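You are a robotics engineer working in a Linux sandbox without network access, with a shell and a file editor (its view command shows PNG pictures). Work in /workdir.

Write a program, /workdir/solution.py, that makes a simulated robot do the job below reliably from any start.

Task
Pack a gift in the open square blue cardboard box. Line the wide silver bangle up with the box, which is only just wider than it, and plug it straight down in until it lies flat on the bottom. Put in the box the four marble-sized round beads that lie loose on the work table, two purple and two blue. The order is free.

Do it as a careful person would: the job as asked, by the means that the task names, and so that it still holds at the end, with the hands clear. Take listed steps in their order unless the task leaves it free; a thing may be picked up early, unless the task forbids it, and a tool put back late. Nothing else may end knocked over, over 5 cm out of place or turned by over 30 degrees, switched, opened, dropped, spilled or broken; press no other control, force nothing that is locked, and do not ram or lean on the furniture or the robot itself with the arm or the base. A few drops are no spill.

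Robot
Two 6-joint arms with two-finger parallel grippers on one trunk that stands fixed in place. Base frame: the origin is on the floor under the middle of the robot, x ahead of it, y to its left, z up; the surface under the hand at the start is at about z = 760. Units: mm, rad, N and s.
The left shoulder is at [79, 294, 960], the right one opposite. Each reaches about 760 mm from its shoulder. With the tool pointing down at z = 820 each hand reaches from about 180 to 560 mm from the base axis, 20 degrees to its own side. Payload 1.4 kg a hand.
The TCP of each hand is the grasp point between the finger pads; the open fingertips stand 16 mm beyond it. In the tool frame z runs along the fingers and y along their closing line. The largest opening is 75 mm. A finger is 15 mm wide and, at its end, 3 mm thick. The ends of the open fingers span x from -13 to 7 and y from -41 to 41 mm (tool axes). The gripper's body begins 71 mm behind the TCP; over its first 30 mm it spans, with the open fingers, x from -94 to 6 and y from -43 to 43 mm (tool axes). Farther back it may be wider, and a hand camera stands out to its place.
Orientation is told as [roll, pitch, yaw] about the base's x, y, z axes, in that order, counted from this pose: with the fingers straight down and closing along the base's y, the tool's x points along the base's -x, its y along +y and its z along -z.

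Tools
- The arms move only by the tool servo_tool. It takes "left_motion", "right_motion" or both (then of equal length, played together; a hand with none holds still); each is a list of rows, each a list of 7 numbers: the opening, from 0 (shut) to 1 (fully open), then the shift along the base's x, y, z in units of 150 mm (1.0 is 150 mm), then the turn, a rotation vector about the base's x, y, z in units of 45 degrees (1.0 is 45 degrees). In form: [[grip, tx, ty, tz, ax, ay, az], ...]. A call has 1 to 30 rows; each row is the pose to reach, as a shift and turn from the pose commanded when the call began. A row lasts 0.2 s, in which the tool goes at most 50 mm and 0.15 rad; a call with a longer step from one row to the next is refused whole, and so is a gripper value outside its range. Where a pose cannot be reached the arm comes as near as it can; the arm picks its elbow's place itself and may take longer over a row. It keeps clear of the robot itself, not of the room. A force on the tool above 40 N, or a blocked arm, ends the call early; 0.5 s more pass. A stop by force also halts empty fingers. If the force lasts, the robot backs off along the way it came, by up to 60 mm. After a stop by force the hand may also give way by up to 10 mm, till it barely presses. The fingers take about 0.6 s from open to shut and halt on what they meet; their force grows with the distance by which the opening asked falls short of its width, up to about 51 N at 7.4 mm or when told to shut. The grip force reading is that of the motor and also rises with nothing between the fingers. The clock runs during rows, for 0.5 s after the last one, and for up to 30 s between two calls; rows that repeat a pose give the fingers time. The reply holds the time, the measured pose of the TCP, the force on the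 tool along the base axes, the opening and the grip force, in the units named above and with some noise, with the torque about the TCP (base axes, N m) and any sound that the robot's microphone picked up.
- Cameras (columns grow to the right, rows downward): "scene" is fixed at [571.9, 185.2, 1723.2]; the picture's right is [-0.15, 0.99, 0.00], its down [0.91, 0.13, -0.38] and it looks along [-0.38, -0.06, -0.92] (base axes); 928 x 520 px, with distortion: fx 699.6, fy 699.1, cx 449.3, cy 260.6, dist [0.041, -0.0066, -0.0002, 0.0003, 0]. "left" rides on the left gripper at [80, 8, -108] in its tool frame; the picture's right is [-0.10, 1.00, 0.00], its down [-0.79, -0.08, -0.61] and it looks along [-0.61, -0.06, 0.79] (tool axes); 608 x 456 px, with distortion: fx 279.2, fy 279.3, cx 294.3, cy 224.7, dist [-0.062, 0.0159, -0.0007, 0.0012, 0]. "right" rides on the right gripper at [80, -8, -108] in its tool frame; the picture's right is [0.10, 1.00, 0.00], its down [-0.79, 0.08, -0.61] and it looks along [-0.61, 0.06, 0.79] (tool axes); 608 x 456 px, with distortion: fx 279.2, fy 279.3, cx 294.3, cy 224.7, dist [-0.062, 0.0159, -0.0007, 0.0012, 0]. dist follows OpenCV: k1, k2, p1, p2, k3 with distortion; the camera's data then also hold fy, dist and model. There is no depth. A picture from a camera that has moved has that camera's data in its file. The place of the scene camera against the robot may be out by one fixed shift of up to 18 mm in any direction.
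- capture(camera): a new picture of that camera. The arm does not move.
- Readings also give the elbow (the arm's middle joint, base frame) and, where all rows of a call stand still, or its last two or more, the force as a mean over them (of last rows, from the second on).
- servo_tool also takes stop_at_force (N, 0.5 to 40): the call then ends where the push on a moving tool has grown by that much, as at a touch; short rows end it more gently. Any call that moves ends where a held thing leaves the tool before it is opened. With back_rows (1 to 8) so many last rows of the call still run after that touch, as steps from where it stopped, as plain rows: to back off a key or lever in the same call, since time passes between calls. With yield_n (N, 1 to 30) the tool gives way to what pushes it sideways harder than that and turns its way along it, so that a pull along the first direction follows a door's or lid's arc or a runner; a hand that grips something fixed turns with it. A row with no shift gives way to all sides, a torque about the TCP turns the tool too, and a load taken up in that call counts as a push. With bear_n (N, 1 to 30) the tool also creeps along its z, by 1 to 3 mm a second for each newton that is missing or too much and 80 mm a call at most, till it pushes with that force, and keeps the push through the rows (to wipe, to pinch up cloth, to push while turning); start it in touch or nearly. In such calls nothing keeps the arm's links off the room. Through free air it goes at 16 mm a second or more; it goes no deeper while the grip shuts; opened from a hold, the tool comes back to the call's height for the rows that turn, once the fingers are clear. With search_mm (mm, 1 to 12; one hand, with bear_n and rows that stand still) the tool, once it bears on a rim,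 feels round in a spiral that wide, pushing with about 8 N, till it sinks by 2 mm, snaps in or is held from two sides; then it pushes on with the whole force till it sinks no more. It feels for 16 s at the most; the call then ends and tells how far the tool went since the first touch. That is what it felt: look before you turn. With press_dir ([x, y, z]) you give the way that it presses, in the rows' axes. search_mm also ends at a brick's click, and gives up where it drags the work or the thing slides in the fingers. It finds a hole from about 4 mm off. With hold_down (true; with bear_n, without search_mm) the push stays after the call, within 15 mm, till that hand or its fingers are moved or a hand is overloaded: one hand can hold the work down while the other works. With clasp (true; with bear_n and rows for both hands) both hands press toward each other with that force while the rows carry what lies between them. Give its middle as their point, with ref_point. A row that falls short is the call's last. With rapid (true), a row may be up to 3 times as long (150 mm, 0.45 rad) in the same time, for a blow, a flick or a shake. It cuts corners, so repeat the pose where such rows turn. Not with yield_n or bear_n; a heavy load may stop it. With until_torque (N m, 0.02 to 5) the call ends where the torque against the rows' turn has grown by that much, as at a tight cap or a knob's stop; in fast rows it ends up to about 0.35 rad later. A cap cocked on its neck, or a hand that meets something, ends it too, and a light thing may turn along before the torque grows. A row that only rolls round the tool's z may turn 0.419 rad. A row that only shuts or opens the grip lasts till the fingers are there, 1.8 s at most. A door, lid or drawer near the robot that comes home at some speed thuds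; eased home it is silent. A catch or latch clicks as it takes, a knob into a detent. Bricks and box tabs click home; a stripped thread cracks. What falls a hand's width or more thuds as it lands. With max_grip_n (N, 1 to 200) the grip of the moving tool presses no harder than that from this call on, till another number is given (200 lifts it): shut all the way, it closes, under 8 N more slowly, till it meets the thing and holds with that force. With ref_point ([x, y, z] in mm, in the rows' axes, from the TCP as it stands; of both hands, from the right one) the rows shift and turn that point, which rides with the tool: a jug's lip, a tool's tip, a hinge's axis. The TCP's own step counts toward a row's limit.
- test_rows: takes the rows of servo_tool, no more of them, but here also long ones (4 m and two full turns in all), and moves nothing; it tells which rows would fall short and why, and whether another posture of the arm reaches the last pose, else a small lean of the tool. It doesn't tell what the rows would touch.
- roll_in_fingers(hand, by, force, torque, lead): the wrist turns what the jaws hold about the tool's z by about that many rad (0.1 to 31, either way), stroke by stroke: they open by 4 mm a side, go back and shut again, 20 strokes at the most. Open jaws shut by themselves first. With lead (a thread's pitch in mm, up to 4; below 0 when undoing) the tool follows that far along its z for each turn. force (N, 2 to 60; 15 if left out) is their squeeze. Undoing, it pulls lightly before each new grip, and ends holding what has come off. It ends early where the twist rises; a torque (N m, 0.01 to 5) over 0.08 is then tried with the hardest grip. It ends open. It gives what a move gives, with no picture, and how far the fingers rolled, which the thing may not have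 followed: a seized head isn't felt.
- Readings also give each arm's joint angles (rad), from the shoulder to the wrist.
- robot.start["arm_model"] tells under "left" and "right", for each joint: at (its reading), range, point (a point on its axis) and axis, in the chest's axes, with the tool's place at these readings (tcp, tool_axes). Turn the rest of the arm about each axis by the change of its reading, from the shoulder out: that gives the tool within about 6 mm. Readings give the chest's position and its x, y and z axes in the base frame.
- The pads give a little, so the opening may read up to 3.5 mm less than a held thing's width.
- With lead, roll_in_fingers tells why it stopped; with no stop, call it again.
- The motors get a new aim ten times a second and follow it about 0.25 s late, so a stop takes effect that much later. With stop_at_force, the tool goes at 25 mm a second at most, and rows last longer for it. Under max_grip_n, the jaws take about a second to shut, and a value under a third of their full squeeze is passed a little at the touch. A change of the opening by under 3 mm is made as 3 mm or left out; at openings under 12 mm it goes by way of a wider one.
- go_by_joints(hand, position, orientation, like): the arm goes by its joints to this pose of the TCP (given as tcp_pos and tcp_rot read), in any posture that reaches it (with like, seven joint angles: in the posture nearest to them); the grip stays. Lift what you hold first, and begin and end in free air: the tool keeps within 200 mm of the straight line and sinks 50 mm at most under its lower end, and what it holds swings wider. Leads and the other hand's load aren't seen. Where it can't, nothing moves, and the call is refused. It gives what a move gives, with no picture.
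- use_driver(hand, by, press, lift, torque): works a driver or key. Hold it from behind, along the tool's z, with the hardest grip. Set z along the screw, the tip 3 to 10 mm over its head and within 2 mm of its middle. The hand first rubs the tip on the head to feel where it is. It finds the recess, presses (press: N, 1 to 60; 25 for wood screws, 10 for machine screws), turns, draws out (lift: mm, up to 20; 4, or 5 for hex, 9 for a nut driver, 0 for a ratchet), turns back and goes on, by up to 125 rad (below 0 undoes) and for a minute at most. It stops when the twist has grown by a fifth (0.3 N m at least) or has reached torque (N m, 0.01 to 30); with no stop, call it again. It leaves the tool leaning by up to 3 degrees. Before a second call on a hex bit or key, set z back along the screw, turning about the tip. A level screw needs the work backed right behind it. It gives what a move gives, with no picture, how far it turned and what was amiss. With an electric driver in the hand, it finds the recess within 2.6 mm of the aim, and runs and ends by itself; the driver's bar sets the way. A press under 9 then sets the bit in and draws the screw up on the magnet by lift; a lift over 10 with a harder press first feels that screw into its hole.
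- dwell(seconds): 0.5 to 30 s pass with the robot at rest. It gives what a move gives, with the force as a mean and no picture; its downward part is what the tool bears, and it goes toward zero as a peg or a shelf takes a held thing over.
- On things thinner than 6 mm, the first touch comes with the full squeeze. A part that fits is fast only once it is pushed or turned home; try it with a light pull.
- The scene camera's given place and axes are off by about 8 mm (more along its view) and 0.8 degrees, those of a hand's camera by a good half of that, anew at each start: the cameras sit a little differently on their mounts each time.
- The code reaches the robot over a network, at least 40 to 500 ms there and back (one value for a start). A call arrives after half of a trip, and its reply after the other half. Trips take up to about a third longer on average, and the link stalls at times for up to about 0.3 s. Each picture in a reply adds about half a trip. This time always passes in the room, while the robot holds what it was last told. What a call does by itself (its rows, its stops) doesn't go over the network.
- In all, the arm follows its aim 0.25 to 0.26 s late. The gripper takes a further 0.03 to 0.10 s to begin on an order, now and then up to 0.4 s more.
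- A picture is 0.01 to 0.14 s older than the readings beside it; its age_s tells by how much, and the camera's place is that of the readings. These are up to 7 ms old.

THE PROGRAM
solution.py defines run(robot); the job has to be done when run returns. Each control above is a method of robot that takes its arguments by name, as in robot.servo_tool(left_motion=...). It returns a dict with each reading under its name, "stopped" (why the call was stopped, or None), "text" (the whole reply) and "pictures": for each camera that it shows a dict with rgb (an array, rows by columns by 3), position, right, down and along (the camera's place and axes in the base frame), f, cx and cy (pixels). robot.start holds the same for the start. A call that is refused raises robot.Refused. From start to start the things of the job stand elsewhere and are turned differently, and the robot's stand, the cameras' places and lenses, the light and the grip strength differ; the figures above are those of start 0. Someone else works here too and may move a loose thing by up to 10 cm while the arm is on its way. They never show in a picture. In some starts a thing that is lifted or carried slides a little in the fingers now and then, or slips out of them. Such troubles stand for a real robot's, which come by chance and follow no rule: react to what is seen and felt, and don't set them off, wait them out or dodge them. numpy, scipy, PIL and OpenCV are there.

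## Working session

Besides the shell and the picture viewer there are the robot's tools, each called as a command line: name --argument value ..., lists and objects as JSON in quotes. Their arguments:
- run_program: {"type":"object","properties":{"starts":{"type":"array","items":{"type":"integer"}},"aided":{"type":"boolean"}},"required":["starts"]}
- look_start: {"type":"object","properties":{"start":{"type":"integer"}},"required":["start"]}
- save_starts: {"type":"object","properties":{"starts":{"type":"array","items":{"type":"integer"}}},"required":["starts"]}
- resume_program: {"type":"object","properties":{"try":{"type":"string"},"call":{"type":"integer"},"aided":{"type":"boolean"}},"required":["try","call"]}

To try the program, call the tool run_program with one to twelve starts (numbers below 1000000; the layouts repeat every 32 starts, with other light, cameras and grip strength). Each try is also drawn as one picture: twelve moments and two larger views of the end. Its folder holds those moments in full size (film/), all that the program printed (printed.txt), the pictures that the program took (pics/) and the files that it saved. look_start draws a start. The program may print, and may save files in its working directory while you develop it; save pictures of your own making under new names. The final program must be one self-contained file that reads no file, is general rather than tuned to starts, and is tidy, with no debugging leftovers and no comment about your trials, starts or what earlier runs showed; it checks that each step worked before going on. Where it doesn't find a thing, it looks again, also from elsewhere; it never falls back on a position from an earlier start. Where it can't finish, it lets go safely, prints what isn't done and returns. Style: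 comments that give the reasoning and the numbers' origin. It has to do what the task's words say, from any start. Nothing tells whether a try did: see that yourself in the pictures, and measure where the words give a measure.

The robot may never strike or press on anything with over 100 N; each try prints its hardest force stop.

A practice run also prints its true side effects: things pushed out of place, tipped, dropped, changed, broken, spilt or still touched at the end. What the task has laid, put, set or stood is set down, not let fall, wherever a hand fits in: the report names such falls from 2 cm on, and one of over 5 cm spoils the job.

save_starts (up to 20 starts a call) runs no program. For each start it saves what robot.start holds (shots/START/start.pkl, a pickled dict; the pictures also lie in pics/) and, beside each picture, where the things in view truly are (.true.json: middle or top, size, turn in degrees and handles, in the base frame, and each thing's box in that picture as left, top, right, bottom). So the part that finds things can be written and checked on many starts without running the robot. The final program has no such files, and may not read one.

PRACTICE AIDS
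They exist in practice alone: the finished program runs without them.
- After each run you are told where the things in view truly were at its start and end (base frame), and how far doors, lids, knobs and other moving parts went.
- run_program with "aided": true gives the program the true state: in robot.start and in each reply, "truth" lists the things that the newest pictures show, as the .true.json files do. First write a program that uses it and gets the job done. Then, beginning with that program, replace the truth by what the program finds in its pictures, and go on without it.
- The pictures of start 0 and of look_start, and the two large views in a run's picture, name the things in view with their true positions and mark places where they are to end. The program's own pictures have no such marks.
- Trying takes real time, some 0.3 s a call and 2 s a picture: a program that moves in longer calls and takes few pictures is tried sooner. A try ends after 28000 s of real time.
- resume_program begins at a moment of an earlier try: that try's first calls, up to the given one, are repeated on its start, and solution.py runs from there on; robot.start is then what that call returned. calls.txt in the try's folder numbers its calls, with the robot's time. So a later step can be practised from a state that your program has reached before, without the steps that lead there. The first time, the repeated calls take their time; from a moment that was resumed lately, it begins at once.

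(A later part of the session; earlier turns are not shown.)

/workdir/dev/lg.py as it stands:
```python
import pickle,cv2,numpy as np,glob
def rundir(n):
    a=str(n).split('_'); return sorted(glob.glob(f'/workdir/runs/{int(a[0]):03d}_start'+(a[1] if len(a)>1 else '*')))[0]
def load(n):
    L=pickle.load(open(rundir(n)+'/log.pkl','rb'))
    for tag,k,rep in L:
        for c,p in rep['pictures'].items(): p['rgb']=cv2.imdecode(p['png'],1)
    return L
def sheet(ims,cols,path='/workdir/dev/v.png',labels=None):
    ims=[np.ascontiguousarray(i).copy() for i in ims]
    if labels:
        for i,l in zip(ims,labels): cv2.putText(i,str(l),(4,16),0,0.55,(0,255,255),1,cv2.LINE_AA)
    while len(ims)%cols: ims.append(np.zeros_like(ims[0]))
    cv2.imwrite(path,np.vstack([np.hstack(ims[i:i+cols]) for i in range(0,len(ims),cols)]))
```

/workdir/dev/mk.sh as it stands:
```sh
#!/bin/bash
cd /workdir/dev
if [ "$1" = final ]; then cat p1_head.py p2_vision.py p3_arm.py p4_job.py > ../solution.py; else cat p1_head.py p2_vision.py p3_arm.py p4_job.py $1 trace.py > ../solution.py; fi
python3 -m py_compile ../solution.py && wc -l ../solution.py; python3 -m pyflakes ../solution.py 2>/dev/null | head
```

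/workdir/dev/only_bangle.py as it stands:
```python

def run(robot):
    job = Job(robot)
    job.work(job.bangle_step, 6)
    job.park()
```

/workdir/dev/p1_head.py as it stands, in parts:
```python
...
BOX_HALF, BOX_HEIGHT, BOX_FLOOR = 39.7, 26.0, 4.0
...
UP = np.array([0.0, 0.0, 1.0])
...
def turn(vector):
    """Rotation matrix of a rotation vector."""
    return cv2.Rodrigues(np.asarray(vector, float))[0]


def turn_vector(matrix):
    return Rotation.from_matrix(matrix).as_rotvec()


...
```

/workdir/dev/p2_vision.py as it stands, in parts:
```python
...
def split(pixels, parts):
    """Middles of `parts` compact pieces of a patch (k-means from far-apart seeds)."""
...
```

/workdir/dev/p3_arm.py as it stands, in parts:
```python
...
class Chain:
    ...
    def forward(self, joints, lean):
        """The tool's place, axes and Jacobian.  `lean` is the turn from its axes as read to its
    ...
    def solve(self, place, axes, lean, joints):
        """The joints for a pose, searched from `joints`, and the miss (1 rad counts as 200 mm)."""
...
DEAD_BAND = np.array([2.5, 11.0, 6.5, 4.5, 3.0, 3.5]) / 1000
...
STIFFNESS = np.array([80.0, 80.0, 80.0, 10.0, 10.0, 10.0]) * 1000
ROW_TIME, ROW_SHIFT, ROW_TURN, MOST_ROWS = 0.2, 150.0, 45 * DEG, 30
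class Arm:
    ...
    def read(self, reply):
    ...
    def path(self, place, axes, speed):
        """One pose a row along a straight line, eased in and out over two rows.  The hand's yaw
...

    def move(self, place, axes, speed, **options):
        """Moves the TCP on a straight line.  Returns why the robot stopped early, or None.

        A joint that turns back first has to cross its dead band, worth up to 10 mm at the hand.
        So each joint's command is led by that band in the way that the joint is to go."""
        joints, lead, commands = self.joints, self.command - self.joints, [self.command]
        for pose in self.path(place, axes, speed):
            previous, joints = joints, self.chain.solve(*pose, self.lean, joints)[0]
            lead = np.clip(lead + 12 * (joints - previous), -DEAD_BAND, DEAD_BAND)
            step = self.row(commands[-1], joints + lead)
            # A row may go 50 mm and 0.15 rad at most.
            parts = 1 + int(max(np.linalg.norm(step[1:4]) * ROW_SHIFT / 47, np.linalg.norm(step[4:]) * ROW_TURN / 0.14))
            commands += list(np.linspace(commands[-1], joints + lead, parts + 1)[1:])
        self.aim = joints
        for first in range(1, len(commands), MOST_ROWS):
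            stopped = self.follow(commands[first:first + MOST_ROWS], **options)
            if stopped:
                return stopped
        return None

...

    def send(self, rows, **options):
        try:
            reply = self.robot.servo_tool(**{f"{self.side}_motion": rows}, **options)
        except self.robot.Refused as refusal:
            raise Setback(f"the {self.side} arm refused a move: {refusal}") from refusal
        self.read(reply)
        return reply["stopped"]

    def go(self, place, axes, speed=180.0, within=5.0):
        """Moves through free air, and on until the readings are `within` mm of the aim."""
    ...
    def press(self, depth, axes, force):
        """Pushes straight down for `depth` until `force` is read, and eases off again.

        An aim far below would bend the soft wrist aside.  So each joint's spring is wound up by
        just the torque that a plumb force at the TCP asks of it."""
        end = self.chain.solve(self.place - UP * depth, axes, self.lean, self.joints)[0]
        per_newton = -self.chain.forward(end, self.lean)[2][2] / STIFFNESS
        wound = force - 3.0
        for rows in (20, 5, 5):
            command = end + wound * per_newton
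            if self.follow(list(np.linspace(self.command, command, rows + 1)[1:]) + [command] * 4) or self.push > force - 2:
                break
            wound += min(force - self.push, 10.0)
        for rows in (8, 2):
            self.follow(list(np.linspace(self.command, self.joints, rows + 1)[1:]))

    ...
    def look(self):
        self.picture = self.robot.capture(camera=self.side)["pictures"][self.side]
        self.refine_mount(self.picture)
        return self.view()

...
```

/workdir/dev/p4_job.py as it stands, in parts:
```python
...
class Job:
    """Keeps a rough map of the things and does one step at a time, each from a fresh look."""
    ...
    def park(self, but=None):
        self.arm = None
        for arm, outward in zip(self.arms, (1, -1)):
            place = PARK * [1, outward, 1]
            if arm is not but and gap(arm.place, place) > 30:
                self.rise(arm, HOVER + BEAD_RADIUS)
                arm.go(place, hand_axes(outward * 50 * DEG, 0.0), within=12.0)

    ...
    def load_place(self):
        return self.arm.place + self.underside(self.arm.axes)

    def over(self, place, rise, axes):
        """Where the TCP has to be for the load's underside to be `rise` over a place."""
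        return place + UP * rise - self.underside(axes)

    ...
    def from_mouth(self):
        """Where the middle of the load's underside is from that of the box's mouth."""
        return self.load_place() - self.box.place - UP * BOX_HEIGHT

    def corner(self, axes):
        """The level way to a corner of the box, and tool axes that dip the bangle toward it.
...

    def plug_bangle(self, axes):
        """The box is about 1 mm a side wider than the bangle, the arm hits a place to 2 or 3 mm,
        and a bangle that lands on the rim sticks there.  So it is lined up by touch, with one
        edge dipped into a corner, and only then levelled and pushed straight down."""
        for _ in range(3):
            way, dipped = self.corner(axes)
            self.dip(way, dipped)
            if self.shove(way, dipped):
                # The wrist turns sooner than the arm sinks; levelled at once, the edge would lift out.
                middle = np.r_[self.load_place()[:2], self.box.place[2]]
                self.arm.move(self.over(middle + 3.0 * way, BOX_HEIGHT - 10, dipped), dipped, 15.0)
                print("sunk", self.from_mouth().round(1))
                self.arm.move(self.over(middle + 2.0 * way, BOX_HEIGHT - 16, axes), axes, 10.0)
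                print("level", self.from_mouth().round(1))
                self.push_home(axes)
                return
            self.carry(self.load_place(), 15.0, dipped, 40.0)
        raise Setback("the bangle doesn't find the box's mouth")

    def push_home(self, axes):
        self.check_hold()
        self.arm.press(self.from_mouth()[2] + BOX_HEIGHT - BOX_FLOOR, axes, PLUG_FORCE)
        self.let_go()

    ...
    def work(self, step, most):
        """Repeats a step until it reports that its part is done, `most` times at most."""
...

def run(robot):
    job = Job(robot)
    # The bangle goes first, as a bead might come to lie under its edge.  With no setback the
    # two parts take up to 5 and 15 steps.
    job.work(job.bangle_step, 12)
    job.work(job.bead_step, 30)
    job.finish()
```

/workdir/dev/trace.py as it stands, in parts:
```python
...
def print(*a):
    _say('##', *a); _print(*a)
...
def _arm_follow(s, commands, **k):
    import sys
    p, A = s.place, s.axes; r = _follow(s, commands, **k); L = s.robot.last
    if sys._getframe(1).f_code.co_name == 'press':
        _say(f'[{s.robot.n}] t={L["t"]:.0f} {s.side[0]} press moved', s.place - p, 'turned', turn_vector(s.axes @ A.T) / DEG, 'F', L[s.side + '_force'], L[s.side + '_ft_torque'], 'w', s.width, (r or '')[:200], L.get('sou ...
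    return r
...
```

```bash
cd /workdir/dev && python3 tt.py 20_38 26 68 | cut -c1-200; echo; python3 tt.py 20_42 24 62 | cut -c1-200
```

```text
[26] t=48 l to [488.5 13.6 828.8] rpy [12.1 -28.7 -38.7] err [-1.5 3.3 -0.3] F [2.0, -0.6, -1.8] w 51.1
[27] left TRUE ban(495,15,811/13) box(489,11,773/0) | Box [490.5 10.5 762] yaw 60.4 lean [-1.1 0.7] 1.00
[28] t=50 l to [487.2 11.6 819.7] rpy [12.1 -28.7 -38.7] err [-0.1 1.2 0.5] F [2.2, -1.5, -0.1] w 51.1
[29] left TRUE ban(496,11,805/15) box(489,11,773/0) | Box [489 10.7 760] yaw 60.4 lean [-0.1 0.1] 1.00
[30] t=52 l to [486.7 11.2 809.1] rpy [12.1 -28.7 -38.7] err [-0.2 -0.7 4.3] F [0.6, 0.1, 1.1] w 51.1
[31] left TRUE ban(496,8,799/15) box(489,11,773/0) | Box [488.8 10.6 759.5] yaw 60.6 lean [-0.1 -0] 0.99
[32] t=54 l to [486.5 11 808.7] rpy [12.1 -28.7 -38.7] err [-0.8 0.1 1.1] F [-3.4, 3.8, 0.3] w 51.1
[33] left TRUE ban(495,9,795/15) box(489,11,773/0) | Box [488.7 10.5 759.4] yaw 60.6 lean [-0 -0.1] 1.00
[34] t=57 l to [474.9 7.7 808.6] rpy [12.1 -28.7 -38.7] err [1.2 0.7 -1.3] F [6.1, -3.0, -2.8] w 51.1
[35] left TRUE ban(485,7,792/15) box(484,10,773/0) | Box [483.7 9.5 760.5] yaw 60.9 lean [-0.4 0.2] 0.97
## shove moved 5.1 along 1.6 across 0.1 height -0.5
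[36] t=60 l to [473.2 7.5 797.8] rpy [12.1 -28.7 -38.7] err [3.1 0.6 6.4] F [1.0, 0.1, 1.0] w 51.1
## sunk [-0.9 -0.7 -3.5]
[37] t=62 l to [479.3 9.2 792.6] rpy [0 -20 -33.7] err [5.3 -2.5 16.1] F [-2.3, 0.7, 3.2] w 51.1
## level [2.6 -3.6 0.1]
[38] t=68 l press moved [-7.6 5.4 -22.8] turned [1.5 2.6 -0] F [-0.9, -0.6, 27.8] [0.05, -0.1, 0.04] w 51.1
[39] t=70 l press moved [-0.8 0.1 -1.8] turned [0.1 0 -0.1] F [-1.0, -0.2, 31.0] [-0.01, -0.23, 0.04] w 51.1
[40] t=73 l press moved [7.6 -4.8 12.7] turned [-1.2 -1.8 0.2] F [6.8, -4.3, 2.7] [0.08, 0.08, -0.03] w 51.1
[41] t=74 l press moved [0.3 -0.2 0.4] turned [0 -0.1 0.1] F [-0.4, 0.7, -1.2] [0.01, 0.09, -0.04] w 51.1
[42] t=76 l opening 35 -> 35.1 force 0.1 moved [2.1 -1.6 0.1] F [-5.9, 3.2, -1.3]
[43] t=77 l to [486.2 5.7 822.3] rpy [0.8 -21 -33.5] err [2.9 -2.5 3.1] F [3.7, -2.3, -1.5] w 35.1
[44] t=78 l opening 75 -> 75.1 force 0.0 moved [0.2 -0.1 1.2] F [2.9, -2.3, -0.8]
[45] t=80 l to [483.7 9.5 850.5] rpy [0 -20 -34.4] err [2.8 -1.4 1] F [-4.4, 2.3, -2.6] w 75.1
[46] left TRUE ban(491,2,784/19) box(489,3,773/0) | Box [489.5 6.2 760.1] yaw 62.2 lean [1.1 0] 0.83 | Ring [489.6 6.9 793.5] lean [-15.8 8] 0.78
## seat 10.7 lean 18.0 seen 0.78
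[47] t=82 l opening 26 -> 26.3 force 0.1 moved [1.7 -0.6 4.4] F [4.9, -4.1, -0.7]
[48] t=84 l to [487.9 8.1 823.9] rpy [0 -20 -34.3] err [3.4 -1.2 6.7] F [-8.1, 5.2, 0.3] w 26.3
[49] t=85 l to [487.9 8.1 823.9] rpy [0 -20 -34.3] err [-0.1 -0.8 3.2] F [-3.6, 2.1, -0.1] w 26.3
[50] t=87 l to [487.9 8.1 823.9] rpy [0 -20 -34.3] err [1.4 -0.1 1] F [0.1, -0.5, -0.7] w 26.3
[51] t=89 l to [487.9 8.1 798.9] rpy [0 -20 -34.3] err [-1.6 -0 -1.2] F [-0.9, 0.5, 1.8] w 26.3
[52] t=95 l opening 75 -> 51.1 force 0.0 moved [-0.6 -0.1 -0.7] F [1.6, -0.7, 2.7]
[53] t=100 l press moved [-6.1 4.3 -12.8] turned [0.9 1.2 -0] F [0.1, -0.1, 27.5] [-0.18, -0.61, -0.01] w 51.1
[54] t=103 l press moved [0.2 0.9 -0.8] turned [0.1 0.1 0] F [-6.1, 3.6, 32.7] [-0.28, -0.71, -0.05] w 51.1
[55] t=106 l press moved [6.7 -5.4 12.6] turned [-1.3 -1.7 0] F [-8.4, 4.9, 3.4] [-0.07, -0.21, -0.02] w 51.1
[56] t=107 l press moved [0.1 -0.5 1.2] turned [-0 -0 -0] F [1.7, -0.4, 0.5] [-0.06, -0.02, -0.03] w 51.1
[57] t=108 l opening 35 -> 35.5 force 0.0 moved [0 0.1 -0.1] F [0.7, -1.3, 0.2]
[58] t=110 l to [486.7 7.4 823.7] rpy [0.1 -20.4 -34.5] err [-1.2 0.5 -3.7] F [2.6, -1.9, -1.4] w 35.5
[59] t=111 l opening 75 -> 74.4 force 0.0 moved [0.4 0.3 0.6] F [0.7, 0.3, -1.3]
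[60] t=112 l to [491.2 6.2 850.7] rpy [0 -20 -34.3] err [0.1 -0.2 -0.2] F [-3.9, 1.8, -0.7] w 74.4
[61] left TRUE ban(493,3,784/19) box(492,4,773/0) | Box [493.5 6.5 760.4] yaw 62.5 lean [0 -0] 0.79 | Ring [492.1 7.3 793.1] lean [-15.1 8.5] 0.78
## seat 10.7 lean 17.6 seen 0.78
[62] t=115 l opening 26 -> 25.5 force 0.1 moved [-0.9 0.9 -0.3] F [-0.7, 0.8, 0.1]
[63] t=117 l to [490.4 8.5 823.6] rpy [-0 -20 -34.1] err [-0.3 -1.1 2.1] F [-2.9, 1.5, 2.7] w 25.5
[64] t=119 l to [490.4 8.5 798.6] rpy [-0 -20 -34.1] err [-1.2 0.5 -1.8] F [3.6, -2.4, 1.2] w 25.5
[65] t=125 l opening 75 -> 50.3 force 0.0 moved [-0.4 0.5 -0.3] F [-5.0, 3.0, 1.1]
[66] t=130 l press moved [-7 3.1 -12.3] turned [1 1 -0.3] F [-0.9, 1.1, 29.6] [-0.23, -0.56, 0.01] w 50.3
[67] t=133 l press moved [0.1 0.8 -0.8] turned [0.1 0.1 0.1] F [-3.4, 2.9, 31.0] [-0.23, -0.69, 0.04] w 50.3
[68] t=136 l press moved [7 -4.6 12.6] turned [-1.2 -1.6 -0] F [-7.3, 4.6, 1.9] [-0.05, -0.1, 0.03] w 50.3

[24] left TRUE ban(485,145,769/0) box(500,28,773/0) | Ring [483.8 140.1 781.1] lean [0 -0.3] 0.21
[25] t=34 l to [482.1 140.9 829.6] rpy [0 -15 -20.5] err [-4.1 1.2 -5.6] F [-4.0, 2.7, -3.1] w 50.4
[26] t=35 l to [482.1 140.9 829.6] rpy [0 -15 -20.5] err [-0.2 -0.1 0] F [5.1, -1.7, -3.4] w 50.4
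[27] t=37 l to [499.8 22.4 832.6] rpy [11.6 -23.7 -36] err [1.5 1.2 0.8] F [-6.4, 5.5, -0.4] w 50.4
[28] left TRUE ban(509,32,816/14) box(500,28,773/0) | Box [500.3 18.1 764.8] yaw 62.2 lean [-1.5 0.3] 1.00
[29] t=39 l to [496.2 19.3 821.7] rpy [11.6 -23.7 -36] err [-1.5 3.2 -4.5] F [6.2, -2.9, -0.5] w 50.4
[30] left TRUE ban(502,31,801/15) box(500,28,773/0) | Box [499.2 18.2 764.1] yaw 62.4 lean [-0.4 0.2] 1.00
[31] t=40 l to [496.3 19.1 822.3] rpy [11.6 -23.7 -36] err [-0.6 2.2 -2.5] F [4.0, -2.7, -2.5] w 50.4
[32] left TRUE ban(503,31,803/15) box(500,28,773/0) | Box [498.9 17.8 764] yaw 62.4 lean [0 -0.2] 1.00
[33] t=41 l to [496.4 18.5 812.8] rpy [11.6 -23.7 -36] err [0.6 -0.4 5] F [-0.7, 1.2, 0.9] w 50.4
[34] left TRUE ban(505,27,803/16) box(500,28,773/0) | Box [498.2 17.8 762.6] yaw 62.3 lean [-0 0.1] 1.00
[35] t=42 l to [495.7 18.7 811.2] rpy [11.6 -23.7 -36] err [-0.3 0.2 3.2] F [-0.4, 1.3, 0.8] w 50.4
[36] left TRUE ban(504,28,800/16) box(500,28,773/0) | Box [498 17.8 762.5] yaw 62.3 lean [-0.1 -0.1] 1.00
[37] t=43 l to [495.4 18.5 811.1] rpy [11.6 -23.7 -36] err [-1.5 0.7 -1.1] F [-4.6, 3.4, 0.5] w 50.4
[38] left TRUE ban(502,29,795/16) box(500,28,773/0) | Box [498.4 17.8 762.9] yaw 62.5 lean [-0.3 0.1] 1.00
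[39] t=45 l to [484.2 15.1 811.1] rpy [11.6 -23.7 -36] err [-0.3 1.3 -4] F [5.1, -3.2, -1.5] w 50.4
[40] left TRUE ban(492,26,791/16) box(495,27,773/0) | Box [493.2 16.5 763.6] yaw 62.4 lean [-0.4 0] 0.99
## shove moved 5.2 along 2.8 across -1.4 height -3.2
[41] t=47 l to [480.9 15.7 800.3] rpy [11.6 -23.7 -36] err [4.5 -0.2 5.2] F [6.2, -3.6, 0.0] w 50.4
## sunk [-1 -0.6 -4.7]
[42] t=49 l to [486.8 17.5 795.2] rpy [0 -15 -32.2] err [5 -2.3 12.2] F [-7.6, 3.7, 1.9] w 50.4
## level [0.7 -2.4 -3.7]
[43] t=54 l press moved [-8.3 3.4 -20.1] turned [1.2 2.7 0] F [-1.5, 1.1, 27.7] [0.17, -0.22, 0.02] w 51.0
[44] t=57 l press moved [-0.8 0 -3.1] turned [0.2 0.3 0] F [-0.3, -0.5, 30.8] [0.13, -0.29, 0.01] w 51.0
[45] t=59 l press moved [4.9 -2.4 15] turned [-0.8 -1.8 -0.1] F [-9.7, 5.9, 0.7] [-0.06, -0.02, -0.01] w 51.0
[46] t=60 l press moved [0.3 -0.3 1.4] turned [-0 -0.1 0] F [0.8, -0.5, -1.3] [-0.02, 0.07, 0.0] w 51.0
[47] t=61 l opening 34 -> 35.0 force 0.0 moved [0.9 -0.2 0.3] F [2.0, -0.4, -0.8]
[48] t=62 l to [488.9 15.8 825.5] rpy [1.2 -15.4 -32.6] err [5.2 -2.6 4.5] F [3.5, -1.6, -0.6] w 35.0
[49] t=63 l to [488.9 15.8 825.5] rpy [1.2 -15.4 -32.6] err [-2 0.8 -1.3] F [-8.7, 5.3, -0.3] w 35.0
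[50] t=64 l opening 75 -> 75.0 force 0.0 moved [-0 -0.1 0.2] F [-2.0, 1.6, 0.7]
[51] t=65 l to [493.2 16.5 853.6] rpy [0 -15 -33.2] err [1.5 -3.2 3.6] F [-8.9, 5.1, -1.2] w 75.0
[52] t=66 l to [493.2 16.5 853.6] rpy [0 -15 -33.2] err [-1 -1.9 -0.5] F [-4.0, 2.5, -1.3] w 75.0
[53] left TRUE ban(496,21,784/19) box(494,22,773/0) | Box [493.9 15.7 763.1] yaw 62.8 lean [0.7 -0.1] 0.87 | Ring [493.9 16.4 796.2] lean [-14.8 9] 0.79
## seat 10.7 lean 17.6 seen 0.79
[54] t=68 l opening 26 -> 26.3 force 0.0 moved [0.1 1 1.5] F [1.7, -1.0, 0.7]
[55] t=70 l to [492.1 17.6 826.5] rpy [0 -15 -33.2] err [-0.1 -1.4 1.9] F [-0.5, -1.2, 2.4] w 26.3
[56] t=71 l to [492.1 17.6 801.5] rpy [0 -15 -33.2] err [0.8 0.5 2.8] F [-1.0, 0.3, 1.8] w 26.3
[57] t=77 l opening 75 -> 52.1 force 0.0 moved [-0.3 0.1 -0.1] F [-4.6, 1.6, 1.8]
[58] t=82 l press moved [-5.1 1.1 -14.5] turned [0.6 1.3 -0.1] F [-0.3, 0.2, 29.0] [0.13, -0.21, 0.07] w 52.1
[59] t=85 l press moved [-0.3 -0.1 -1.1] turned [0.1 -0.1 -0.1] F [-1.0, 0.3, 31.4] [0.14, -0.28, 0.07] w 52.1
[60] t=87 l press moved [4.9 -3.5 15.4] turned [-0.8 -1.5 -0.1] F [6.7, -4.6, 4.8] [0.16, 0.33, 0.02] w 52.1
[61] t=88 l press moved [-0.1 1.1 1.5] turned [0.1 0.3 0.2] F [2.3, -0.5, -0.9] [-0.04, 0.0, 0.0] w 52.1
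[62] t=89 l opening 36 -> 36.1 force 0.0 moved [1.7 -0.9 1.8] F [1.8, -1.6, -0.2]
```

```bash
cd /workdir/dev && python3 - <<'E'
s=open('p3_arm.py').read()
old=s[s.index("    def move(self, place, axes, speed, **options):"):s.index("    def send(self, rows, **options):")]
new='''    def move(self, place, axes, speed):
        """Moves the TCP on a straight line.  Returns why the robot stopped early, or None."""
        return self.steer([(*pose, 0.0) for pose in self.path(place, axes, speed)])

    def steer(self, course):
        """Follows a course of places, tool axes and forces to bear down with, one a row.

        A joint that turns back first has to cross its dead band, worth up to 10 mm at the hand.
        So each joint's command is led by that band in the way that the joint is to go."""
        joints, lead, commands = self.joints, self.command - self.joints, [self.command]
        for place, axes, force in course:
            previous, joints = joints, self.chain.solve(place, axes, self.lean, joints)[0]
            lead = np.clip(lead + 12 * (joints - previous), -DEAD_BAND, DEAD_BAND)
            command = joints + lead + self.winding(joints, force)
            step = self.row(commands[-1], command)
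            # A row may go 50 mm and 0.15 rad at most.
            parts = 1 + int(max(np.linalg.norm(step[1:4]) * ROW_SHIFT / 47, np.linalg.norm(step[4:]) * ROW_TURN / 0.14))
            commands += list(np.linspace(commands[-1], command, parts + 1)[1:])
        self.aim = joints
        for first in range(1, len(commands), MOST_ROWS):
            stopped = self.follow(commands[first:first + MOST_ROWS])
            if stopped:
                return stopped
        return None

    def winding(self, joints, force):
        """How far to wind up the joints' springs for a plumb force at the TCP.  An aim far below
        would not do: the soft wrist would bend, and the fingers would skid the way they lean."""
        return -force * self.chain.forward(joints, self.lean)[2][2] / STIFFNESS

    def follow(self, commands):
        stopped = self.send([self.row(self.command, command) for command in commands])
        # After a stop the robot takes the tool's pose as its command.
        self.command = self.joints if stopped else commands[-1]
        return stopped

'''
s=s.replace(old,new)
old=s[s.index('        """Pushes straight down for `depth`'):s.index("            if self.follow(list(np.linspace(self.command, command")]
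new='''        """Pushes straight down for `depth` until `force` is read, and eases off again."""
        end = self.chain.solve(self.place - UP * depth, axes, self.lean, self.joints)[0]
        wound = force - 3.0
        for rows in (20, 5, 5):
            command = end + self.winding(end, wound)
'''
s=s.replace(old,new)
open('p3_arm.py','w').write(s)

s=open('p4_job.py').read()
old=s[s.index("                # The wrist turns sooner than the arm sinks"):s.index("                self.push_home(axes)\n                return")]
new='''                self.level_off(way, dipped, axes)
'''
s=s.replace(old,new)
new='''    def level_off(self, way, dipped, axes):
        """Levels the bangle in the box's mouth, where the fit holds it about 3 mm down.  The arm
        strays by 5 mm on such a turn, so all the while it bears down and leans into the corner."""
        start, swing = self.load_place(), turn_vector(axes @ dipped.T)
        end = np.r_[start[:2], self.box.place[2] + BOX_HEIGHT - 4] + 10.0 * way
        course = []
        for row in range(1, 23):
            leaning, levelled = min(row / 7, 1.0), np.clip((row - 7) / 13, 0.0, 1.0)
            now = turn(swing * levelled) @ dipped
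            course.append((self.over(start + leaning * (end - start), 0.0, now), now, 8.0 * leaning))
        self.arm.steer(course)
        print("level", self.from_mouth().round(1), round(self.from_mouth() @ way, 1), self.arm.push); self.arm.look()

    def plug_bangle(self, axes):'''
s=s.replace("    def plug_bangle(self, axes):",new)
open('p4_job.py','w').write(s)
s=open('trace.py').read()
s=s.replace("== 'press':","== 'press' or sys._getframe(2).f_code.co_name == 'level_off':")
open('trace.py','w').write(s)
open('only_bangle.py','w').write('''
def run(robot):
    job = Job(robot)
    job.work(job.bangle_step, 4)
    job.park()
''')
E
./mk.sh only_bangle.py
```

```text
1529 ../solution.py
```

run_program --starts '[38,42,34]' --aided true

```text
start 38: the program ran to its end; ended at 94 s after 49 calls; force stops 1, the hardest at 49 N; side effects: none; picture: runs/021_start38/film.png
truly, at the start (base frame, mm): silver bangle middle [572.0, 180.0, 769.0], turned 54.0 degrees; gift box middle [489.0, 11.0, 773.0], turned -121.0 degrees; large amethyst bead middle [529.0, -111.0, 768.0], turned -75.0 degrees; large amethyst bead middle [464.0, 362.0, 768.0], turned -29.0 degrees; large lapis bead middle [562.0, -248.0, 768.0], turned -148.0 degrees; large lapis bead middle [399.0, -128.0, 768.0], turned 121.0 degrees; round pendant blank middle [666.0, -82.0, 761.0], turned -90.0 degrees
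truly, at the end (base frame, mm): silver bangle middle [470.0, 11.0, 774.0], turned 29.0 degrees; gift box middle [470.0, 11.0, 773.0], turned -126.0 degrees; large amethyst bead middle [529.0, -111.0, 768.0], turned -75.0 degrees; large amethyst bead middle [464.0, 362.0, 768.0], turned -29.0 degrees; large lapis bead middle [562.0, -248.0, 768.0], turned -148.0 degrees; large lapis bead middle [399.0, -128.0, 768.0], turned 121.0 degrees
truly, parts that move: chain-nose pliers handle turns from 17 (shut) to 0 (open) degrees: -0 at the start, -0 to -0 on the way, -0 at the end; flat-nose pliers handle turns from 17 (shut) to 0 (open) degrees: -0 at the start, -0 to -0 on the way, -0 at the end
shove moved 7.5 along 0.3 across -1.7 height -0.9
level [-12.3   5.7 -17.6] 10.3 2.0
seat -0.1 lean 2.1 seen 0.94

start 42: the program ran to its end; ended at 73 s after 53 calls; force stops 0; side effects: none; picture: runs/021_start42/film.png
truly, at the start (base frame, mm): silver bangle middle [485.0, 145.0, 769.0], turned -47.0 degrees; gift box middle [500.0, 28.0, 773.0], turned 152.0 degrees; large amethyst bead middle [433.0, -110.0, 768.0], turned -116.0 degrees; large amethyst bead middle [492.0, 352.0, 768.0], turned -118.0 degrees; large lapis bead middle [350.0, -167.0, 768.0], turned -164.0 degrees; large lapis bead middle [315.0, -61.0, 768.0], turned 92.0 degrees; round pendant blank middle [616.0, -82.0, 761.0], turned -90.0 degrees; peacock pendant middle [638.0, -3.0, 766.0], turned -90.0 degrees; stone bead link middle [659.0, -18.0, 764.0], turned -90.0 degrees; stone bead link middle [659.0, 13.0, 764.0], turned 90.0 degrees; round-nose pliers handle middle [639.0, -265.0, 764.0], turned to -0.0 degrees (shut 17.0, open 0.0); wire-wrapped silk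 bead middle [676.0, -44.0, 765.0], turned -91.0 degrees; stone bead link middle [689.0, -68.0, 764.0], turned 174.0 degrees; turquoise bead middle [625.0, 405.0, 764.0], turned -43.0 degrees; chain-nose pliers middle [630.0, 97.0, 764.0], turned -90.0 degrees; copper disc middle [615.0, 585.0, 761.0], turned -90.0 degrees
truly, at the end (base frame, mm): silver bangle middle [486.0, 27.0, 773.0], turned -58.0 degrees; gift box middle [486.0, 27.0, 773.0], turned 152.0 degrees; large amethyst bead middle [433.0, -110.0, 768.0], turned -116.0 degrees; large amethyst bead middle [492.0, 352.0, 768.0], turned -118.0 degrees; large lapis bead middle [350.0, -167.0, 768.0], turned -164.0 degrees; large lapis bead middle [315.0, -61.0, 768.0], turned 92.0 degrees; leather polishing block middle [620.0, -530.0, 772.0], turned -20.0 degrees; copper disc middle [615.0, 585.0, 761.0], turned -90.0 degrees; turquoise bead middle [625.0, 405.0, 764.0], turned -43.0 degrees; steel bench block middle [640.0, 520.0, 769.0], turned -84.0 degrees; howlite bead middle [610.0, -355.0, 764.0], turned 4.0 degrees
truly, parts that move: round-nose pliers handle turns from 17 (shut) to 0 (open) degrees: -0 at the start, -0 to -0 on the way, -0 at the end; chain-nose pliers handle turns from 17 (shut) to 0 (open) degrees: -0 at the start, -0 to -0 on the way, -0 at the end
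shove moved 5.8 along 1.6 across -1.2 height -2.8
level [-10.4   2.8 -17.5] 9.1 2.3
seat -0.9 lean 1.2 seen 0.94

start 34: the program ran to its end; ended at 84 s after 48 calls; force stops 0; side effects: none; picture: runs/021_start34/film.png
truly, at the start (base frame, mm): silver bangle middle [484.0, 127.0, 769.0], turned -60.0 degrees; gift box middle [496.0, 6.0, 773.0], turned 68.0 degrees; large amethyst bead middle [495.0, -247.0, 768.0], turned -170.0 degrees; large amethyst bead middle [401.0, 363.0, 768.0], turned 63.0 degrees; large lapis bead middle [361.0, -200.0, 768.0], turned 163.0 degrees; large lapis bead middle [478.0, -115.0, 768.0], turned -39.0 degrees; round pendant blank middle [616.0, -132.0, 761.0], turned -90.0 degrees; peacock pendant middle [638.0, -52.0, 766.0], turned -90.0 degrees; stone bead link middle [659.0, -68.0, 764.0], turned -90.0 degrees; stone bead link middle [659.0, -37.0, 764.0], turned 90.0 degrees; chain-nose pliers middle [630.0, 47.0, 764.0], turned -90.0 degrees; wire-wrapped silk bead middle [676.0, -93.0, 765.0], turned -91.0 degrees; copper disc middle [615.0, 535.0, 761.0], turned -90.0 degrees; stone bead link middle [689.0, -118.0, 764.0], turned 174.0 degrees; wire-wrapped silk bead middle [683.0, -16.0, 765.0], turned -128.0 degrees; steel bench block middle [640.0, 470.0, 769.0], turned -84.0 degrees
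truly, at the end (base frame, mm): silver bangle middle [476.0, 7.0, 773.0], turned -72.0 degrees; gift box middle [476.0, 7.0, 773.0], turned 69.0 degrees; large amethyst bead middle [495.0, -247.0, 768.0], turned -170.0 degrees; large amethyst bead middle [401.0, 363.0, 768.0], turned 63.0 degrees; large lapis bead middle [361.0, -200.0, 768.0], turned 163.0 degrees; large lapis bead middle [478.0, -115.0, 768.0], turned -39.0 degrees; howlite bead middle [610.0, -405.0, 764.0], turned 4.0 degrees; steel bench block middle [640.0, 470.0, 769.0], turned -84.0 degrees
truly, parts that move: chain-nose pliers handle turns from 17 (shut) to 0 (open) degrees: -0 at the start, -0 to -0 on the way, -0 at the end; flat-nose pliers handle turns from 17 (shut) to 0 (open) degrees: -0 at the start, -0 to -0 on the way, -0 at the end
shove moved 6.1 along 1.3 across -0.7 height -2.1
level [-15.1   2.9 -17.4] 12.4 1.1
seat 0.1 lean 0.6 seen 0.93
```

```bash
cd /workdir/dev && python3 tt.py 21_38 33 49 | cut -c1-220; echo; python3 tt.py 21_42 39 53 | cut -c1-220; echo;  python3 tt.py 21_34 33 48 | cut -c1-220; grep -n STOP <(python3 tt.py 20_43 0 300) | cut -c1-250
```

```text
[33] t=57 l to [487.1 11 809.6] rpy [12.1 -28.7 -38.7] err [-0.9 1.3 0.1] F [-1.3, 0.5, -0.6] w 51.1
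[34] left TRUE ban(495,11,795/14) box(489,11,773/0) | Box [488.8 10.7 759.5] yaw 60.4 lean [0 -0] 1.00
[35] t=59 l to [475.5 7.7 808.8] rpy [12.1 -28.7 -38.7] err [0.4 -0.4 -1.8] F [3.4, -2.4, -2.6] w 51.1
[36] left TRUE ban(484,5,791/15) box(482,7,773/0) | Box [482.3 6.6 760.6] yaw 60.5 lean [-0.6 -0.1] 0.95
## shove moved 7.5 along 0.3 across -1.7 height -0.9
[37] t=65 l press moved [-6.3 5 -15.9] turned [-2.5 13.8 0.8] F [-4.2, 2.5, 2.0] [0.06, -0.1, 0.02] w 51.1
## level [-12.3 5.7 -17.6] 10.3 2.0
[38] left TRUE ban(475,8,776/1) box(476,8,773/0)
[39] t=72 l press moved [-5.3 3.5 -8.4] turned [-0.8 0.4 -0.1] F [0.3, -0.2, 24.7] [-0.01, -0.07, -0.02] w 51.1
[40] t=72 l press moved [4.3 -1.1 5.5] turned [0.3 -1.3 -0.2] F [1.3, -1.7, 1.6] [0.1, -0.02, 0.04] w 51.8 STOP the force on the tool passed its limit at 49 N (the readings are from after the stop); the commanded pose is
[41] t=80 l press moved [-0 0 0.1] turned [-0 -0 -0] F [0.8, -2.6, 0.8] [0.08, -0.09, 0.02] w 51.8
[42] t=81 l press moved [0 0 0] turned [0 0 0] F [1.3, -0.2, 0.6] [0.11, -0.04, -0.01] w 51.8
[43] t=82 l opening 35 -> 34.8 force 0.0 moved [-2.9 0.3 -0.6] F [1.8, -1.1, 1.4]
[44] t=84 l to [465.6 15 822.5] rpy [0.5 -19.5 -33.8] err [-8 4.5 -9.6] F [1.8, -0.7, -1.7] w 34.8
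[45] t=86 l to [465.6 15 822.5] rpy [0.5 -19.5 -33.8] err [-0.6 -0.2 -0.4] F [-5.6, 2.0, -1.5] w 34.8
[46] t=87 l opening 75 -> 74.7 force 0.2 moved [0.2 -0.2 0.4] F [-0.6, -0.3, -3.0]
[47] t=88 l to [482.3 6.6 850.6] rpy [0 -20 -34.8] err [-0.5 1.1 2.3] F [-7.7, 4.2, -1.1] w 74.7
[48] left TRUE ban(470,11,774/1) box(470,11,773/0) | None | Box [469.7 14.3 759.7] yaw 56.0 lean [1.6 -1] 0.97 | Ring [471.6 13.1 782.4] lean [-1.1 1.8] 0.94
## seat -0.1 lean 2.1 seen 0.94
[49] t=94 l to [240 515 950] rpy [0 0 50] err [-0.4 -0.6 0.7] F [-2.2, -4.2, -1.5] w 74.7

[39] t=46 l to [483.9 14.2 814] rpy [11.7 -23.7 -36.1] err [0.4 0.7 -3.3] F [4.4, -3.2, -0.7] w 52.1
[40] left TRUE ban(492,26,791/15) box(494,26,773/0) | Box [492.8 15.6 764] yaw 62.6 lean [-0.5 -0.1] 0.99
## shove moved 5.8 along 1.6 across -1.2 height -2.8
[41] t=51 l press moved [-3.1 3.6 -13.8] turned [-3.6 13.1 0.7] F [-3.7, 1.9, 2.3] [0.03, -0.03, 0.03] w 52.1
## level [-10.4 2.8 -17.5] 9.1 2.3
[42] left TRUE ban(486,27,779/2) box(487,27,773/0)
[43] t=57 l press moved [-4.5 1.2 -13.9] turned [-1.1 1 -0.1] F [2.6, -0.8, 24.0] [0.2, 0.64, -0.03] w 52.1
[44] t=59 l press moved [-3 1.7 -6.6] turned [0.3 0.6 -0] F [1.5, -0.7, 31.0] [0.18, 0.09, -0.04] w 52.1
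[45] t=61 l press moved [7.6 -2.7 14.9] turned [-1 -1.8 0.1] F [4.7, -2.8, 3.7] [0.15, 0.12, 0.02] w 52.1
[46] t=62 l press moved [0.7 0.3 1] turned [-0.1 -0.1 0.1] F [3.1, -2.6, -0.2] [0.14, 0.03, -0.05] w 52.1
[47] t=64 l opening 36 -> 36.1 force 0.1 moved [1.2 -0.5 -0.1] F [4.4, -0.7, -0.2]
[48] t=65 l to [483.3 18.6 825.5] rpy [-0.4 -15.9 -31.8] err [1.8 -1.5 0.9] F [-2.7, 2.0, -2.2] w 36.1
[49] t=66 l opening 75 -> 75.0 force 0.1 moved [1.5 -0.5 1.8] F [4.0, -2.3, -1.5]
[50] t=67 l to [492.8 15.6 854] rpy [0 -15 -33.3] err [3.7 -1.6 5.1] F [-7.5, 4.4, -1.0] w 75.0
[51] t=68 l to [492.8 15.6 854] rpy [0 -15 -33.3] err [-1.5 0.4 -2.1] F [1.2, -0.9, 0.0] w 75.0
[52] left TRUE ban(486,27,773/0) box(486,27,773/0) | Box [484.6 19.5 762.6] yaw 63.2 lean [1 -0.4] 0.96 | Ring [485.8 18.9 784.2] lean [-1.2 0.5] 0.94
## seat -0.9 lean 1.2 seen 0.94
[53] t=73 l to [240 515 950] rpy [0 0 50] err [0.6 -2.3 1.4] F [-3.8, -3.9, -1.3] w 75.0

[33] t=51 l to [477.1 -13.5 813.5] rpy [13.1 -21.4 -39.6] err [0.5 0.8 -2.8] F [5.9, -3.3, -2.0] w 51.5
[34] left TRUE ban(488,3,792/14) box(491,4,773/0) | Box [486.1 -11.4 765] yaw 71.0 lean [-0 -0.1] 0.99
## shove moved 6.1 along 1.3 across -0.7 height -2.1
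[35] t=57 l press moved [-8.5 4.5 -14.3] turned [-4.4 13.1 0.7] F [-5.0, 4.8, 1.1] [-0.05, -0.19, 0.02] w 51.5
## level [-15.1 2.9 -17.4] 12.4 1.1
[36] left TRUE ban(477,6,779/2) box(477,6,773/0)
[37] t=63 l press moved [-4.7 2.8 -15.6] turned [-1.6 -0.2 -0.2] F [1.8, -2.1, 25.8] [0.33, 0.21, 0.0] w 51.5
[38] t=66 l press moved [-2.9 0.3 -6.3] turned [0.3 0.7 -0.1] F [2.7, -2.5, 28.9] [0.25, 0.16, -0.08] w 51.5
[39] t=68 l press moved [-0.8 -0.3 -1.1] turned [0 -0 -0.1] F [0.0, 0.6, 32.0] [0.26, 0.14, -0.04] w 51.5
[40] t=71 l press moved [7.9 -2.3 16.4] turned [-1.1 -1.9 0.2] F [5.4, -2.5, 4.0] [0.01, 0.11, -0.02] w 51.5
[41] t=72 l press moved [0.3 1.1 1.2] turned [0.1 -0.2 0.1] F [0.8, -0.6, -2.1] [-0.03, -0.02, -0.03] w 51.5
[42] t=73 l opening 35 -> 34.9 force 0.1 moved [1.9 -1.5 -0.2] F [3.3, -2.3, -0.5]
[43] t=75 l to [470.8 -8.1 826.8] rpy [-0.3 -16.3 -35.2] err [2.1 -0.5 0.9] F [-0.8, 0.3, -1.9] w 34.9
[44] t=76 l opening 75 -> 74.9 force 0.0 moved [0.1 0.3 1.3] F [0.3, 0.0, -2.5]
[45] t=78 l to [486.1 -11.4 855] rpy [0 -15 -36.2] err [2.2 -0.9 5.4] F [-8.0, 4.8, -0.7] w 74.9
[46] t=79 l to [486.1 -11.4 855] rpy [0 -15 -36.2] err [1.4 -0.7 3.6] F [-6.2, 3.3, -0.7] w 74.9
[47] left TRUE ban(476,7,773/0) box(476,7,773/0) | Box [475.6 -5.3 763.5] yaw 71.6 lean [0.7 -0.2] 0.93 | Ring [476.4 -5.2 785.9] lean [-0.5 -0.3] 0.93
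## seat 0.1 lean 0.6 seen 0.93
[48] t=84 l to [240 515 950] rpy [0 0 50] err [1.1 -3.9 -0] F [-0.2, -2.0, -1.4] w 74.9
67:[69] t=125 l opening 0 -> 7.2 force 0.0 moved [2.7 -0.2 2.3] F [1.5, 0.3, -0.2] STOP the force on the tool passed its limit at 40 N (the readings are from after the stop); the commanded pose is now the measured one
```

```bash
cd /workdir/dev && python3 - <<'E'
import pickle
from lg import rundir
L=pickle.load(open(rundir('21_38')+'/trace.pkl','rb'))['log']
for e in L[1:]:
    if e[1] in (39,40):
        print(e[1], len(e[2]['left_motion']), [round(x*150,1) for x in e[2]['left_motion'][-1][1:4]], [round(x*45,1) for x in e[2]['left_motion'][-1][4:]])
        print('\n'.join(l for l in e[3]['text'].split('\n') if not l.startswith(('right','chest'))))
    if e[0]=='capture' and e[1] in (38,48): print([t for t in e[3]['truth'] if 'bangle' in t['name'] or 'gift' in t['name']])
E
python3 tt.py 20_43 58 76 amethyst,lapis | cut -c1-260
```

```text
[{'name': 'silver bangle', 'centre': [475.0, 8.0, 776.0], 'size': [71.0, 71.0, 18.0], 'yaw': 34.0, 'tilt': 1, 'foot_top_z': [766.0, 786.0]}, {'name': 'gift box', 'centre': [476.0, 8.0, 773.0], 'size': [80.0, 80.0, 26.0], 'yaw': -121.0, 'tilt': 0, 'foot_top_z': [760.0, 786.0]}]
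39 24 [-66.3, 49.3, -77.7] [8.9, 12.8, 0.1]
t: 71.5
left_tcp_pos: [464.3, 15.8, 782.4]
left_tcp_rot: [-0.024, -0.319, -0.574]
left_force: [0.3, -0.2, 24.7]
left_mean force: [-0.1, 0.32, 25.36]
left_ft_torque: [-0.01, -0.07, -0.02]
left_width: 51.1
left_grasp_force: 0.1
left_joint angles: [0.606, 0.908, 0.0, 1.302, 0.613, 1.557, 0.03]
left_elbow: [248.0, 170.0, 1123.1]
left joints allow a turn about the tool's z of: [2.094, -2.094]
40 9 [-23.8, 16.4, -16.9] [3.2, 4.6, 0.0]
t: 72.4
left_tcp_pos: [468.6, 14.7, 787.8]
left_tcp_rot: [-0.007, -0.335, -0.581]
left_force: [1.3, -1.7, 1.6]
left_ft_torque: [0.1, -0.02, 0.04]
left_width: 51.8
left_grasp_force: 0.1
left_joint angles: [0.609, 0.901, 0.0, 1.297, 0.609, 1.573, 0.024]
left_elbow: [246.0, 170.1, 1124.2]
left joints allow a turn about the tool's z of: [2.094, -2.094]
stops so far: 1, the hardest at 49 N
stopped in row 1 (left hand): the force on the tool passed its limit at 49 N (the readings are from after the stop); the commanded pose is now the measured one
[{'name': 'silver bangle', 'centre': [470.0, 11.0, 774.0], 'size': [71.0, 71.0, 18.0], 'yaw': 29.0, 'tilt': 1, 'foot_top_z': [764.0, 784.0]}, {'name': 'gift box', 'centre': [470.0, 11.0, 773.0], 'size': [80.0, 80.0, 26.0], 'yaw': -126.0, 'tilt': 0, 'foot_top_z': [760.0, 786.0]}]
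[58] t=109 l to [256.2 302.3 806.4] rpy [0 -10 -3] err [-0.7 -0.5 0.2] F [0.2, -1.0, 3.0] w 34.2
[59] left TRUE bea(291,-167,768/0) bea(261,299,768/0) bea(347,-251,768/0) bea(440,-124,768/0) | Bead [255.1 302.9 773.4]
[60] t=111 l to [253.5 303 790.4] rpy [0 -10 -3] err [-0.4 -0.6 0.8] F [0.5, -1.1, 2.3] w 34.2
[61] t=113 l to [253.5 303 774.4] rpy [0 -10 -3] err [-0.3 -0.7 3.1] F [-2.2, -0.8, 8.0] w 34.2
[62] t=115 l to [253.5 303 766.4] rpy [0 -10 -3] err [-0.3 -0.8 11.1] F [-1.3, -0.7, 9.1] w 34.2
[64] left TRUE bea(291,-167,768/0) bea(261,299,768/0) bea(347,-251,768/0) bea(440,-124,768/0) | Bead [254.4 301.2 773.7]
[65] t=118 l to [252.9 301.3 790.7] rpy [0 -10 -3] err [1.9 -0.4 8.4] F [-0.9, 0.0, -3.7] w 34.2
[66] t=120 l to [252.9 301.3 774.7] rpy [0 -10 -3] err [-1 -0.2 7.7] F [0.2, -0.4, 2.6] w 34.2
[68] left TRUE bea(291,-167,768/0) bea(261,299,768/0) bea(347,-251,768/0) bea(440,-124,768/0) | Bead [249.8 301.3 779.3]
[69] t=125 l opening 0 -> 7.2 force 0.0 moved [2.7 -0.2 2.3] F [1.5, 0.3, -0.2] STOP the force on the tool passed its limit at 40 N (the readings are from after the stop); the commanded pose is now the measured one
[70] t=126 l opening 34 -> 34.2 force 0.1 moved [-0 0.1 0] F [-0.4, 0.2, 0.4]
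## the fingers missed the bead
[71] t=128 l to [251.4 300 834.3] rpy [-0 -9.2 -2.7] err [-0.8 -0.7 8.6] F [0.4, 1.0, -2.1] w 34.2
[72] t=129 l to [251.4 300 834.3] rpy [-0 -9.2 -2.7] err [-1.5 -0.1 0.6] F [-2.2, -0.7, 0.8] w 34.2
[73] t=133 l to [240 515 950] rpy [0 0 50] err [-1.4 -0.1 -0.5] F [-2.6, -2.8, -0.5] w 34.2
[74] scene TRUE bea(291,-167,768/0) bea(261,298,768/3) bea(347,-251,768/0) bea(440,-124,768/0) | Box [309.5 -112.4 760.1] yaw 40.9 lean [0.1 -0] 0.89 | Bead [285.3 -197 768] | Bead [342.3 -281.2 768] | Bead [434.3 -150.7 768] | Bead [253.5 268.9 768]
[76] t=138 r to [309.5 -112.4 850.1] rpy [-0 -10 36.9] err [-2.2 0.9 -0.8] F [-1.9, -2.1, 1.1] w 74.9
```

```bash
cd /workdir/dev && grep -n "bead set at\|## seen" -B8 ../runs/020_start42/trace.txt | grep "capture\|find_beads\|##" | tail -32 | cut -c1-170
```

```text
193-[150] capture left
195-     find_beads Bead [ 436.6 -111.6  775. ] (0.0s)
197-[152] capture left
200:## bead set at [ 11.8  -9.3 -20. ] for [12. -8.  0.]
219-[171] capture left
221-     find_beads Bead [512.1   5.2 774.9] | Bead [ 433.6 -112.8  774.9] (0.0s)
223-[173] capture left
226:## bead set at [-10.1   9.1 -21.7] for [-12.   8.   0.]
252-[197] capture right
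254-     find_beads Bead [492.3  29.9 771.9] | Bead [515.5  15.4 771.9] (0.0s)
256-[199] capture right
259:## bead set at [  7.   13.1 -19.4] for [ 6. 12.  0.]
282-[222] capture right
284-     find_beads Bead [507.6  36.8 771.8] | Bead [489.6  32.2 771.8] | Bead [517.5  11.8 771.8] (0.1s)
286-[224] capture right
289:## bead set at [13.7  4.1 -7.5] for [-4. -6.  0.]
293-[230] capture right
295-     find_beads Bead [518.3  12.1 772.3] | Bead [497.4  35.6 772.3] (0.1s)
297-[232] capture right
300:## bead set at [-1.  -0.1 -9.9] for [-10.  -8.   0.]
303-[237] capture right
305-     find_beads Bead [518.5  11.3 771.8] | Bead [502.6  38.1 771.8] (0.1s)
307-[239] capture right
310:## bead set at [-12.1  -8.3 -19.6] for [-10.  -8.   0.]
315-[246] capture right
317-     find_beads Bead [492.2  16.7 772.6] | Bead [519.8  10.3 772.6] | Bead [504.   37.4 772.6] (0.1s)
318:## seen 3 packed 4
```

```bash
cd /workdir/dev && python3 show.py 20_42 222 224 230 237 246 -c -n 3 -z 2 150 20 430 300 && python3 tt.py 20_42 221 246 amethyst,lapis,gift | cut -c1-250
```

```text
[221] t=324 r to [498.6 20.6 821.3] rpy [-0 -25 36.2] err [0.4 -0 1] F [-5.6, -5.0, 0.5] w 15.1
[222] right TRUE box(501,25,773/0) bea(507,37,772/22) bea(490,31,772/33) bea(502,23,814/19) bea(517,12,772/171) | Box [501 25.7 759.6] yaw 59.4 lean [0.2 0.1] 1.00 | Bead [507.6 36.8 771.8] | Bead [489.6 32.2 771.8] | Bead [517.5 11.8 771.8]
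[223] t=325 r to [494.5 17.8 806.2] rpy [-0 -25 36.2] err [0.2 -0.8 1.2] F [5.2, 2.9, -1.1] w 15.1
[224] right TRUE box(501,25,773/0) bea(507,37,772/22) bea(490,31,772/33) bea(498,19,798/19) bea(517,12,772/171) | Box [501.8 25.9 760.7] yaw 59.4 lean [0 -0.2] 1.00
[225] t=328 r to [495 17.7 773] rpy [-0 -25 36.2] err [16 8.9 20.9] F [6.6, 5.0, 5.4] w 15.1
## bead set at [13.7 4.1 -7.5] for [-4 -6 0]
[227] t=330 r to [512.7 27.8 822] rpy [-0 -25 36.2] err [0.4 -0.2 -0.1] F [-5.8, -2.7, -0.1] w 15.1
[228] t=331 r to [499 23.7 822] rpy [-0 -25 36.2] err [-0.9 -3 -4.8] F [7.6, 4.4, -0.8] w 15.1
[229] t=332 r to [499 23.7 822] rpy [-0 -25 36.2] err [-0.6 0.1 0] F [-5.6, -5.3, -1.4] w 15.1
[230] right TRUE box(501,25,773/0) bea(514,39,772/36) bea(497,36,772/42) bea(502,27,813/19) bea(517,12,772/171) | Box [501.6 25.4 760.3] yaw 59.4 lean [-0.1 0.1] 1.00 | Bead [518.3 12.1 772.3] | Bead [497.4 35.6 772.3]
[231] t=333 r to [488.8 15.5 806.7] rpy [-0 -25 36.2] err [0.2 -0.3 -0.9] F [7.2, 4.5, -0.4] w 15.1
[232] right TRUE box(501,25,773/0) bea(514,39,772/36) bea(497,36,772/42) bea(491,18,796/19) bea(517,12,772/171) | Box [502.5 25 760.8] yaw 59.3 lean [-0.1 -0.2] 1.00
[233] t=335 r to [489.7 14.9 773] rpy [-0 -25 36.2] err [8.5 6.6 18.9] F [0.9, 0.9, 5.2] w 15.1
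## bead set at [-1 -0.1 -9.9] for [-10 -8 0]
[235] t=338 r to [498.7 22.8 822] rpy [-0 -25 36.2] err [0.5 -0.5 2.5] F [-10.7, -6.1, 0.1] w 15.1
[236] t=339 r to [499.7 22.9 822] rpy [-0 -25 36.2] err [1.5 1 3.5] F [-1.6, -1.2, 0.1] w 15.1
[237] right TRUE box(501,25,773/0) bea(518,40,772/59) bea(501,39,772/79) bea(504,28,817/19) bea(518,12,772/171) | Box [501.9 24.7 759.6] yaw 59.4 lean [0 0.2] 1.00 | Bead [518.5 11.3 771.8] | Bead [502.6 38.1 771.8]
[238] t=341 r to [489.2 14.9 806.2] rpy [-0 -25 36.2] err [-0.9 -0.8 -2] F [-1.3, -0.9, -0.8] w 15.1
[239] right TRUE box(501,25,773/0) bea(518,40,772/59) bea(501,39,772/79) bea(490,18,795/18) bea(518,12,772/171) | Box [502.7 24.6 760] yaw 59.3 lean [0.1 -0.2] 1.00
[240] t=343 r to [490 14.4 772.4] rpy [-0 -25 36.2] err [-2.1 -0.8 9.2] F [4.6, 3.5, 6.7] w 15.1
## bead set at [-12.1 -8.3 -19.6] for [-10 -8 0]
[242] t=345 r opening 22 -> 22.1 force 0.0 moved [0.1 0.4 -0.1] F [0.2, 1.1, -0.3]
[243] t=347 r to [488 14.5 823] rpy [-0.4 -25 36.3] err [-0.2 -0.7 -3.1] F [1.0, 0.1, -2.5] w 22.1
[244] t=348 r opening 75 -> 74.8 force 0.1 moved [0.4 0.7 3.6] F [0.1, 0.5, -1.3]
[245] t=349 r to [502.8 24.4 850] rpy [0 -25 36.2] err [0.3 0.1 2.4] F [-12.6, -8.8, -1.2] w 74.8
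[246] right TRUE box(501,26,773/0) bea(518,40,772/62) bea(501,39,772/81) bea(490,18,772/21) bea(517,12,772/169) | Box [502.6 23.9 760.1] yaw 59.1 lean [0.4 0.4] 1.00 | Bead [492.2 16.7 772.6] | Bead [519.8 10.3 772.6] | Bead [504 37.4 772.6]
## seen 3 packed 4 | Bead [494.6 18.7 768.6] | Bead [523.4 12.4 768.6] | Bead [506.7 40.1 768.6]
```

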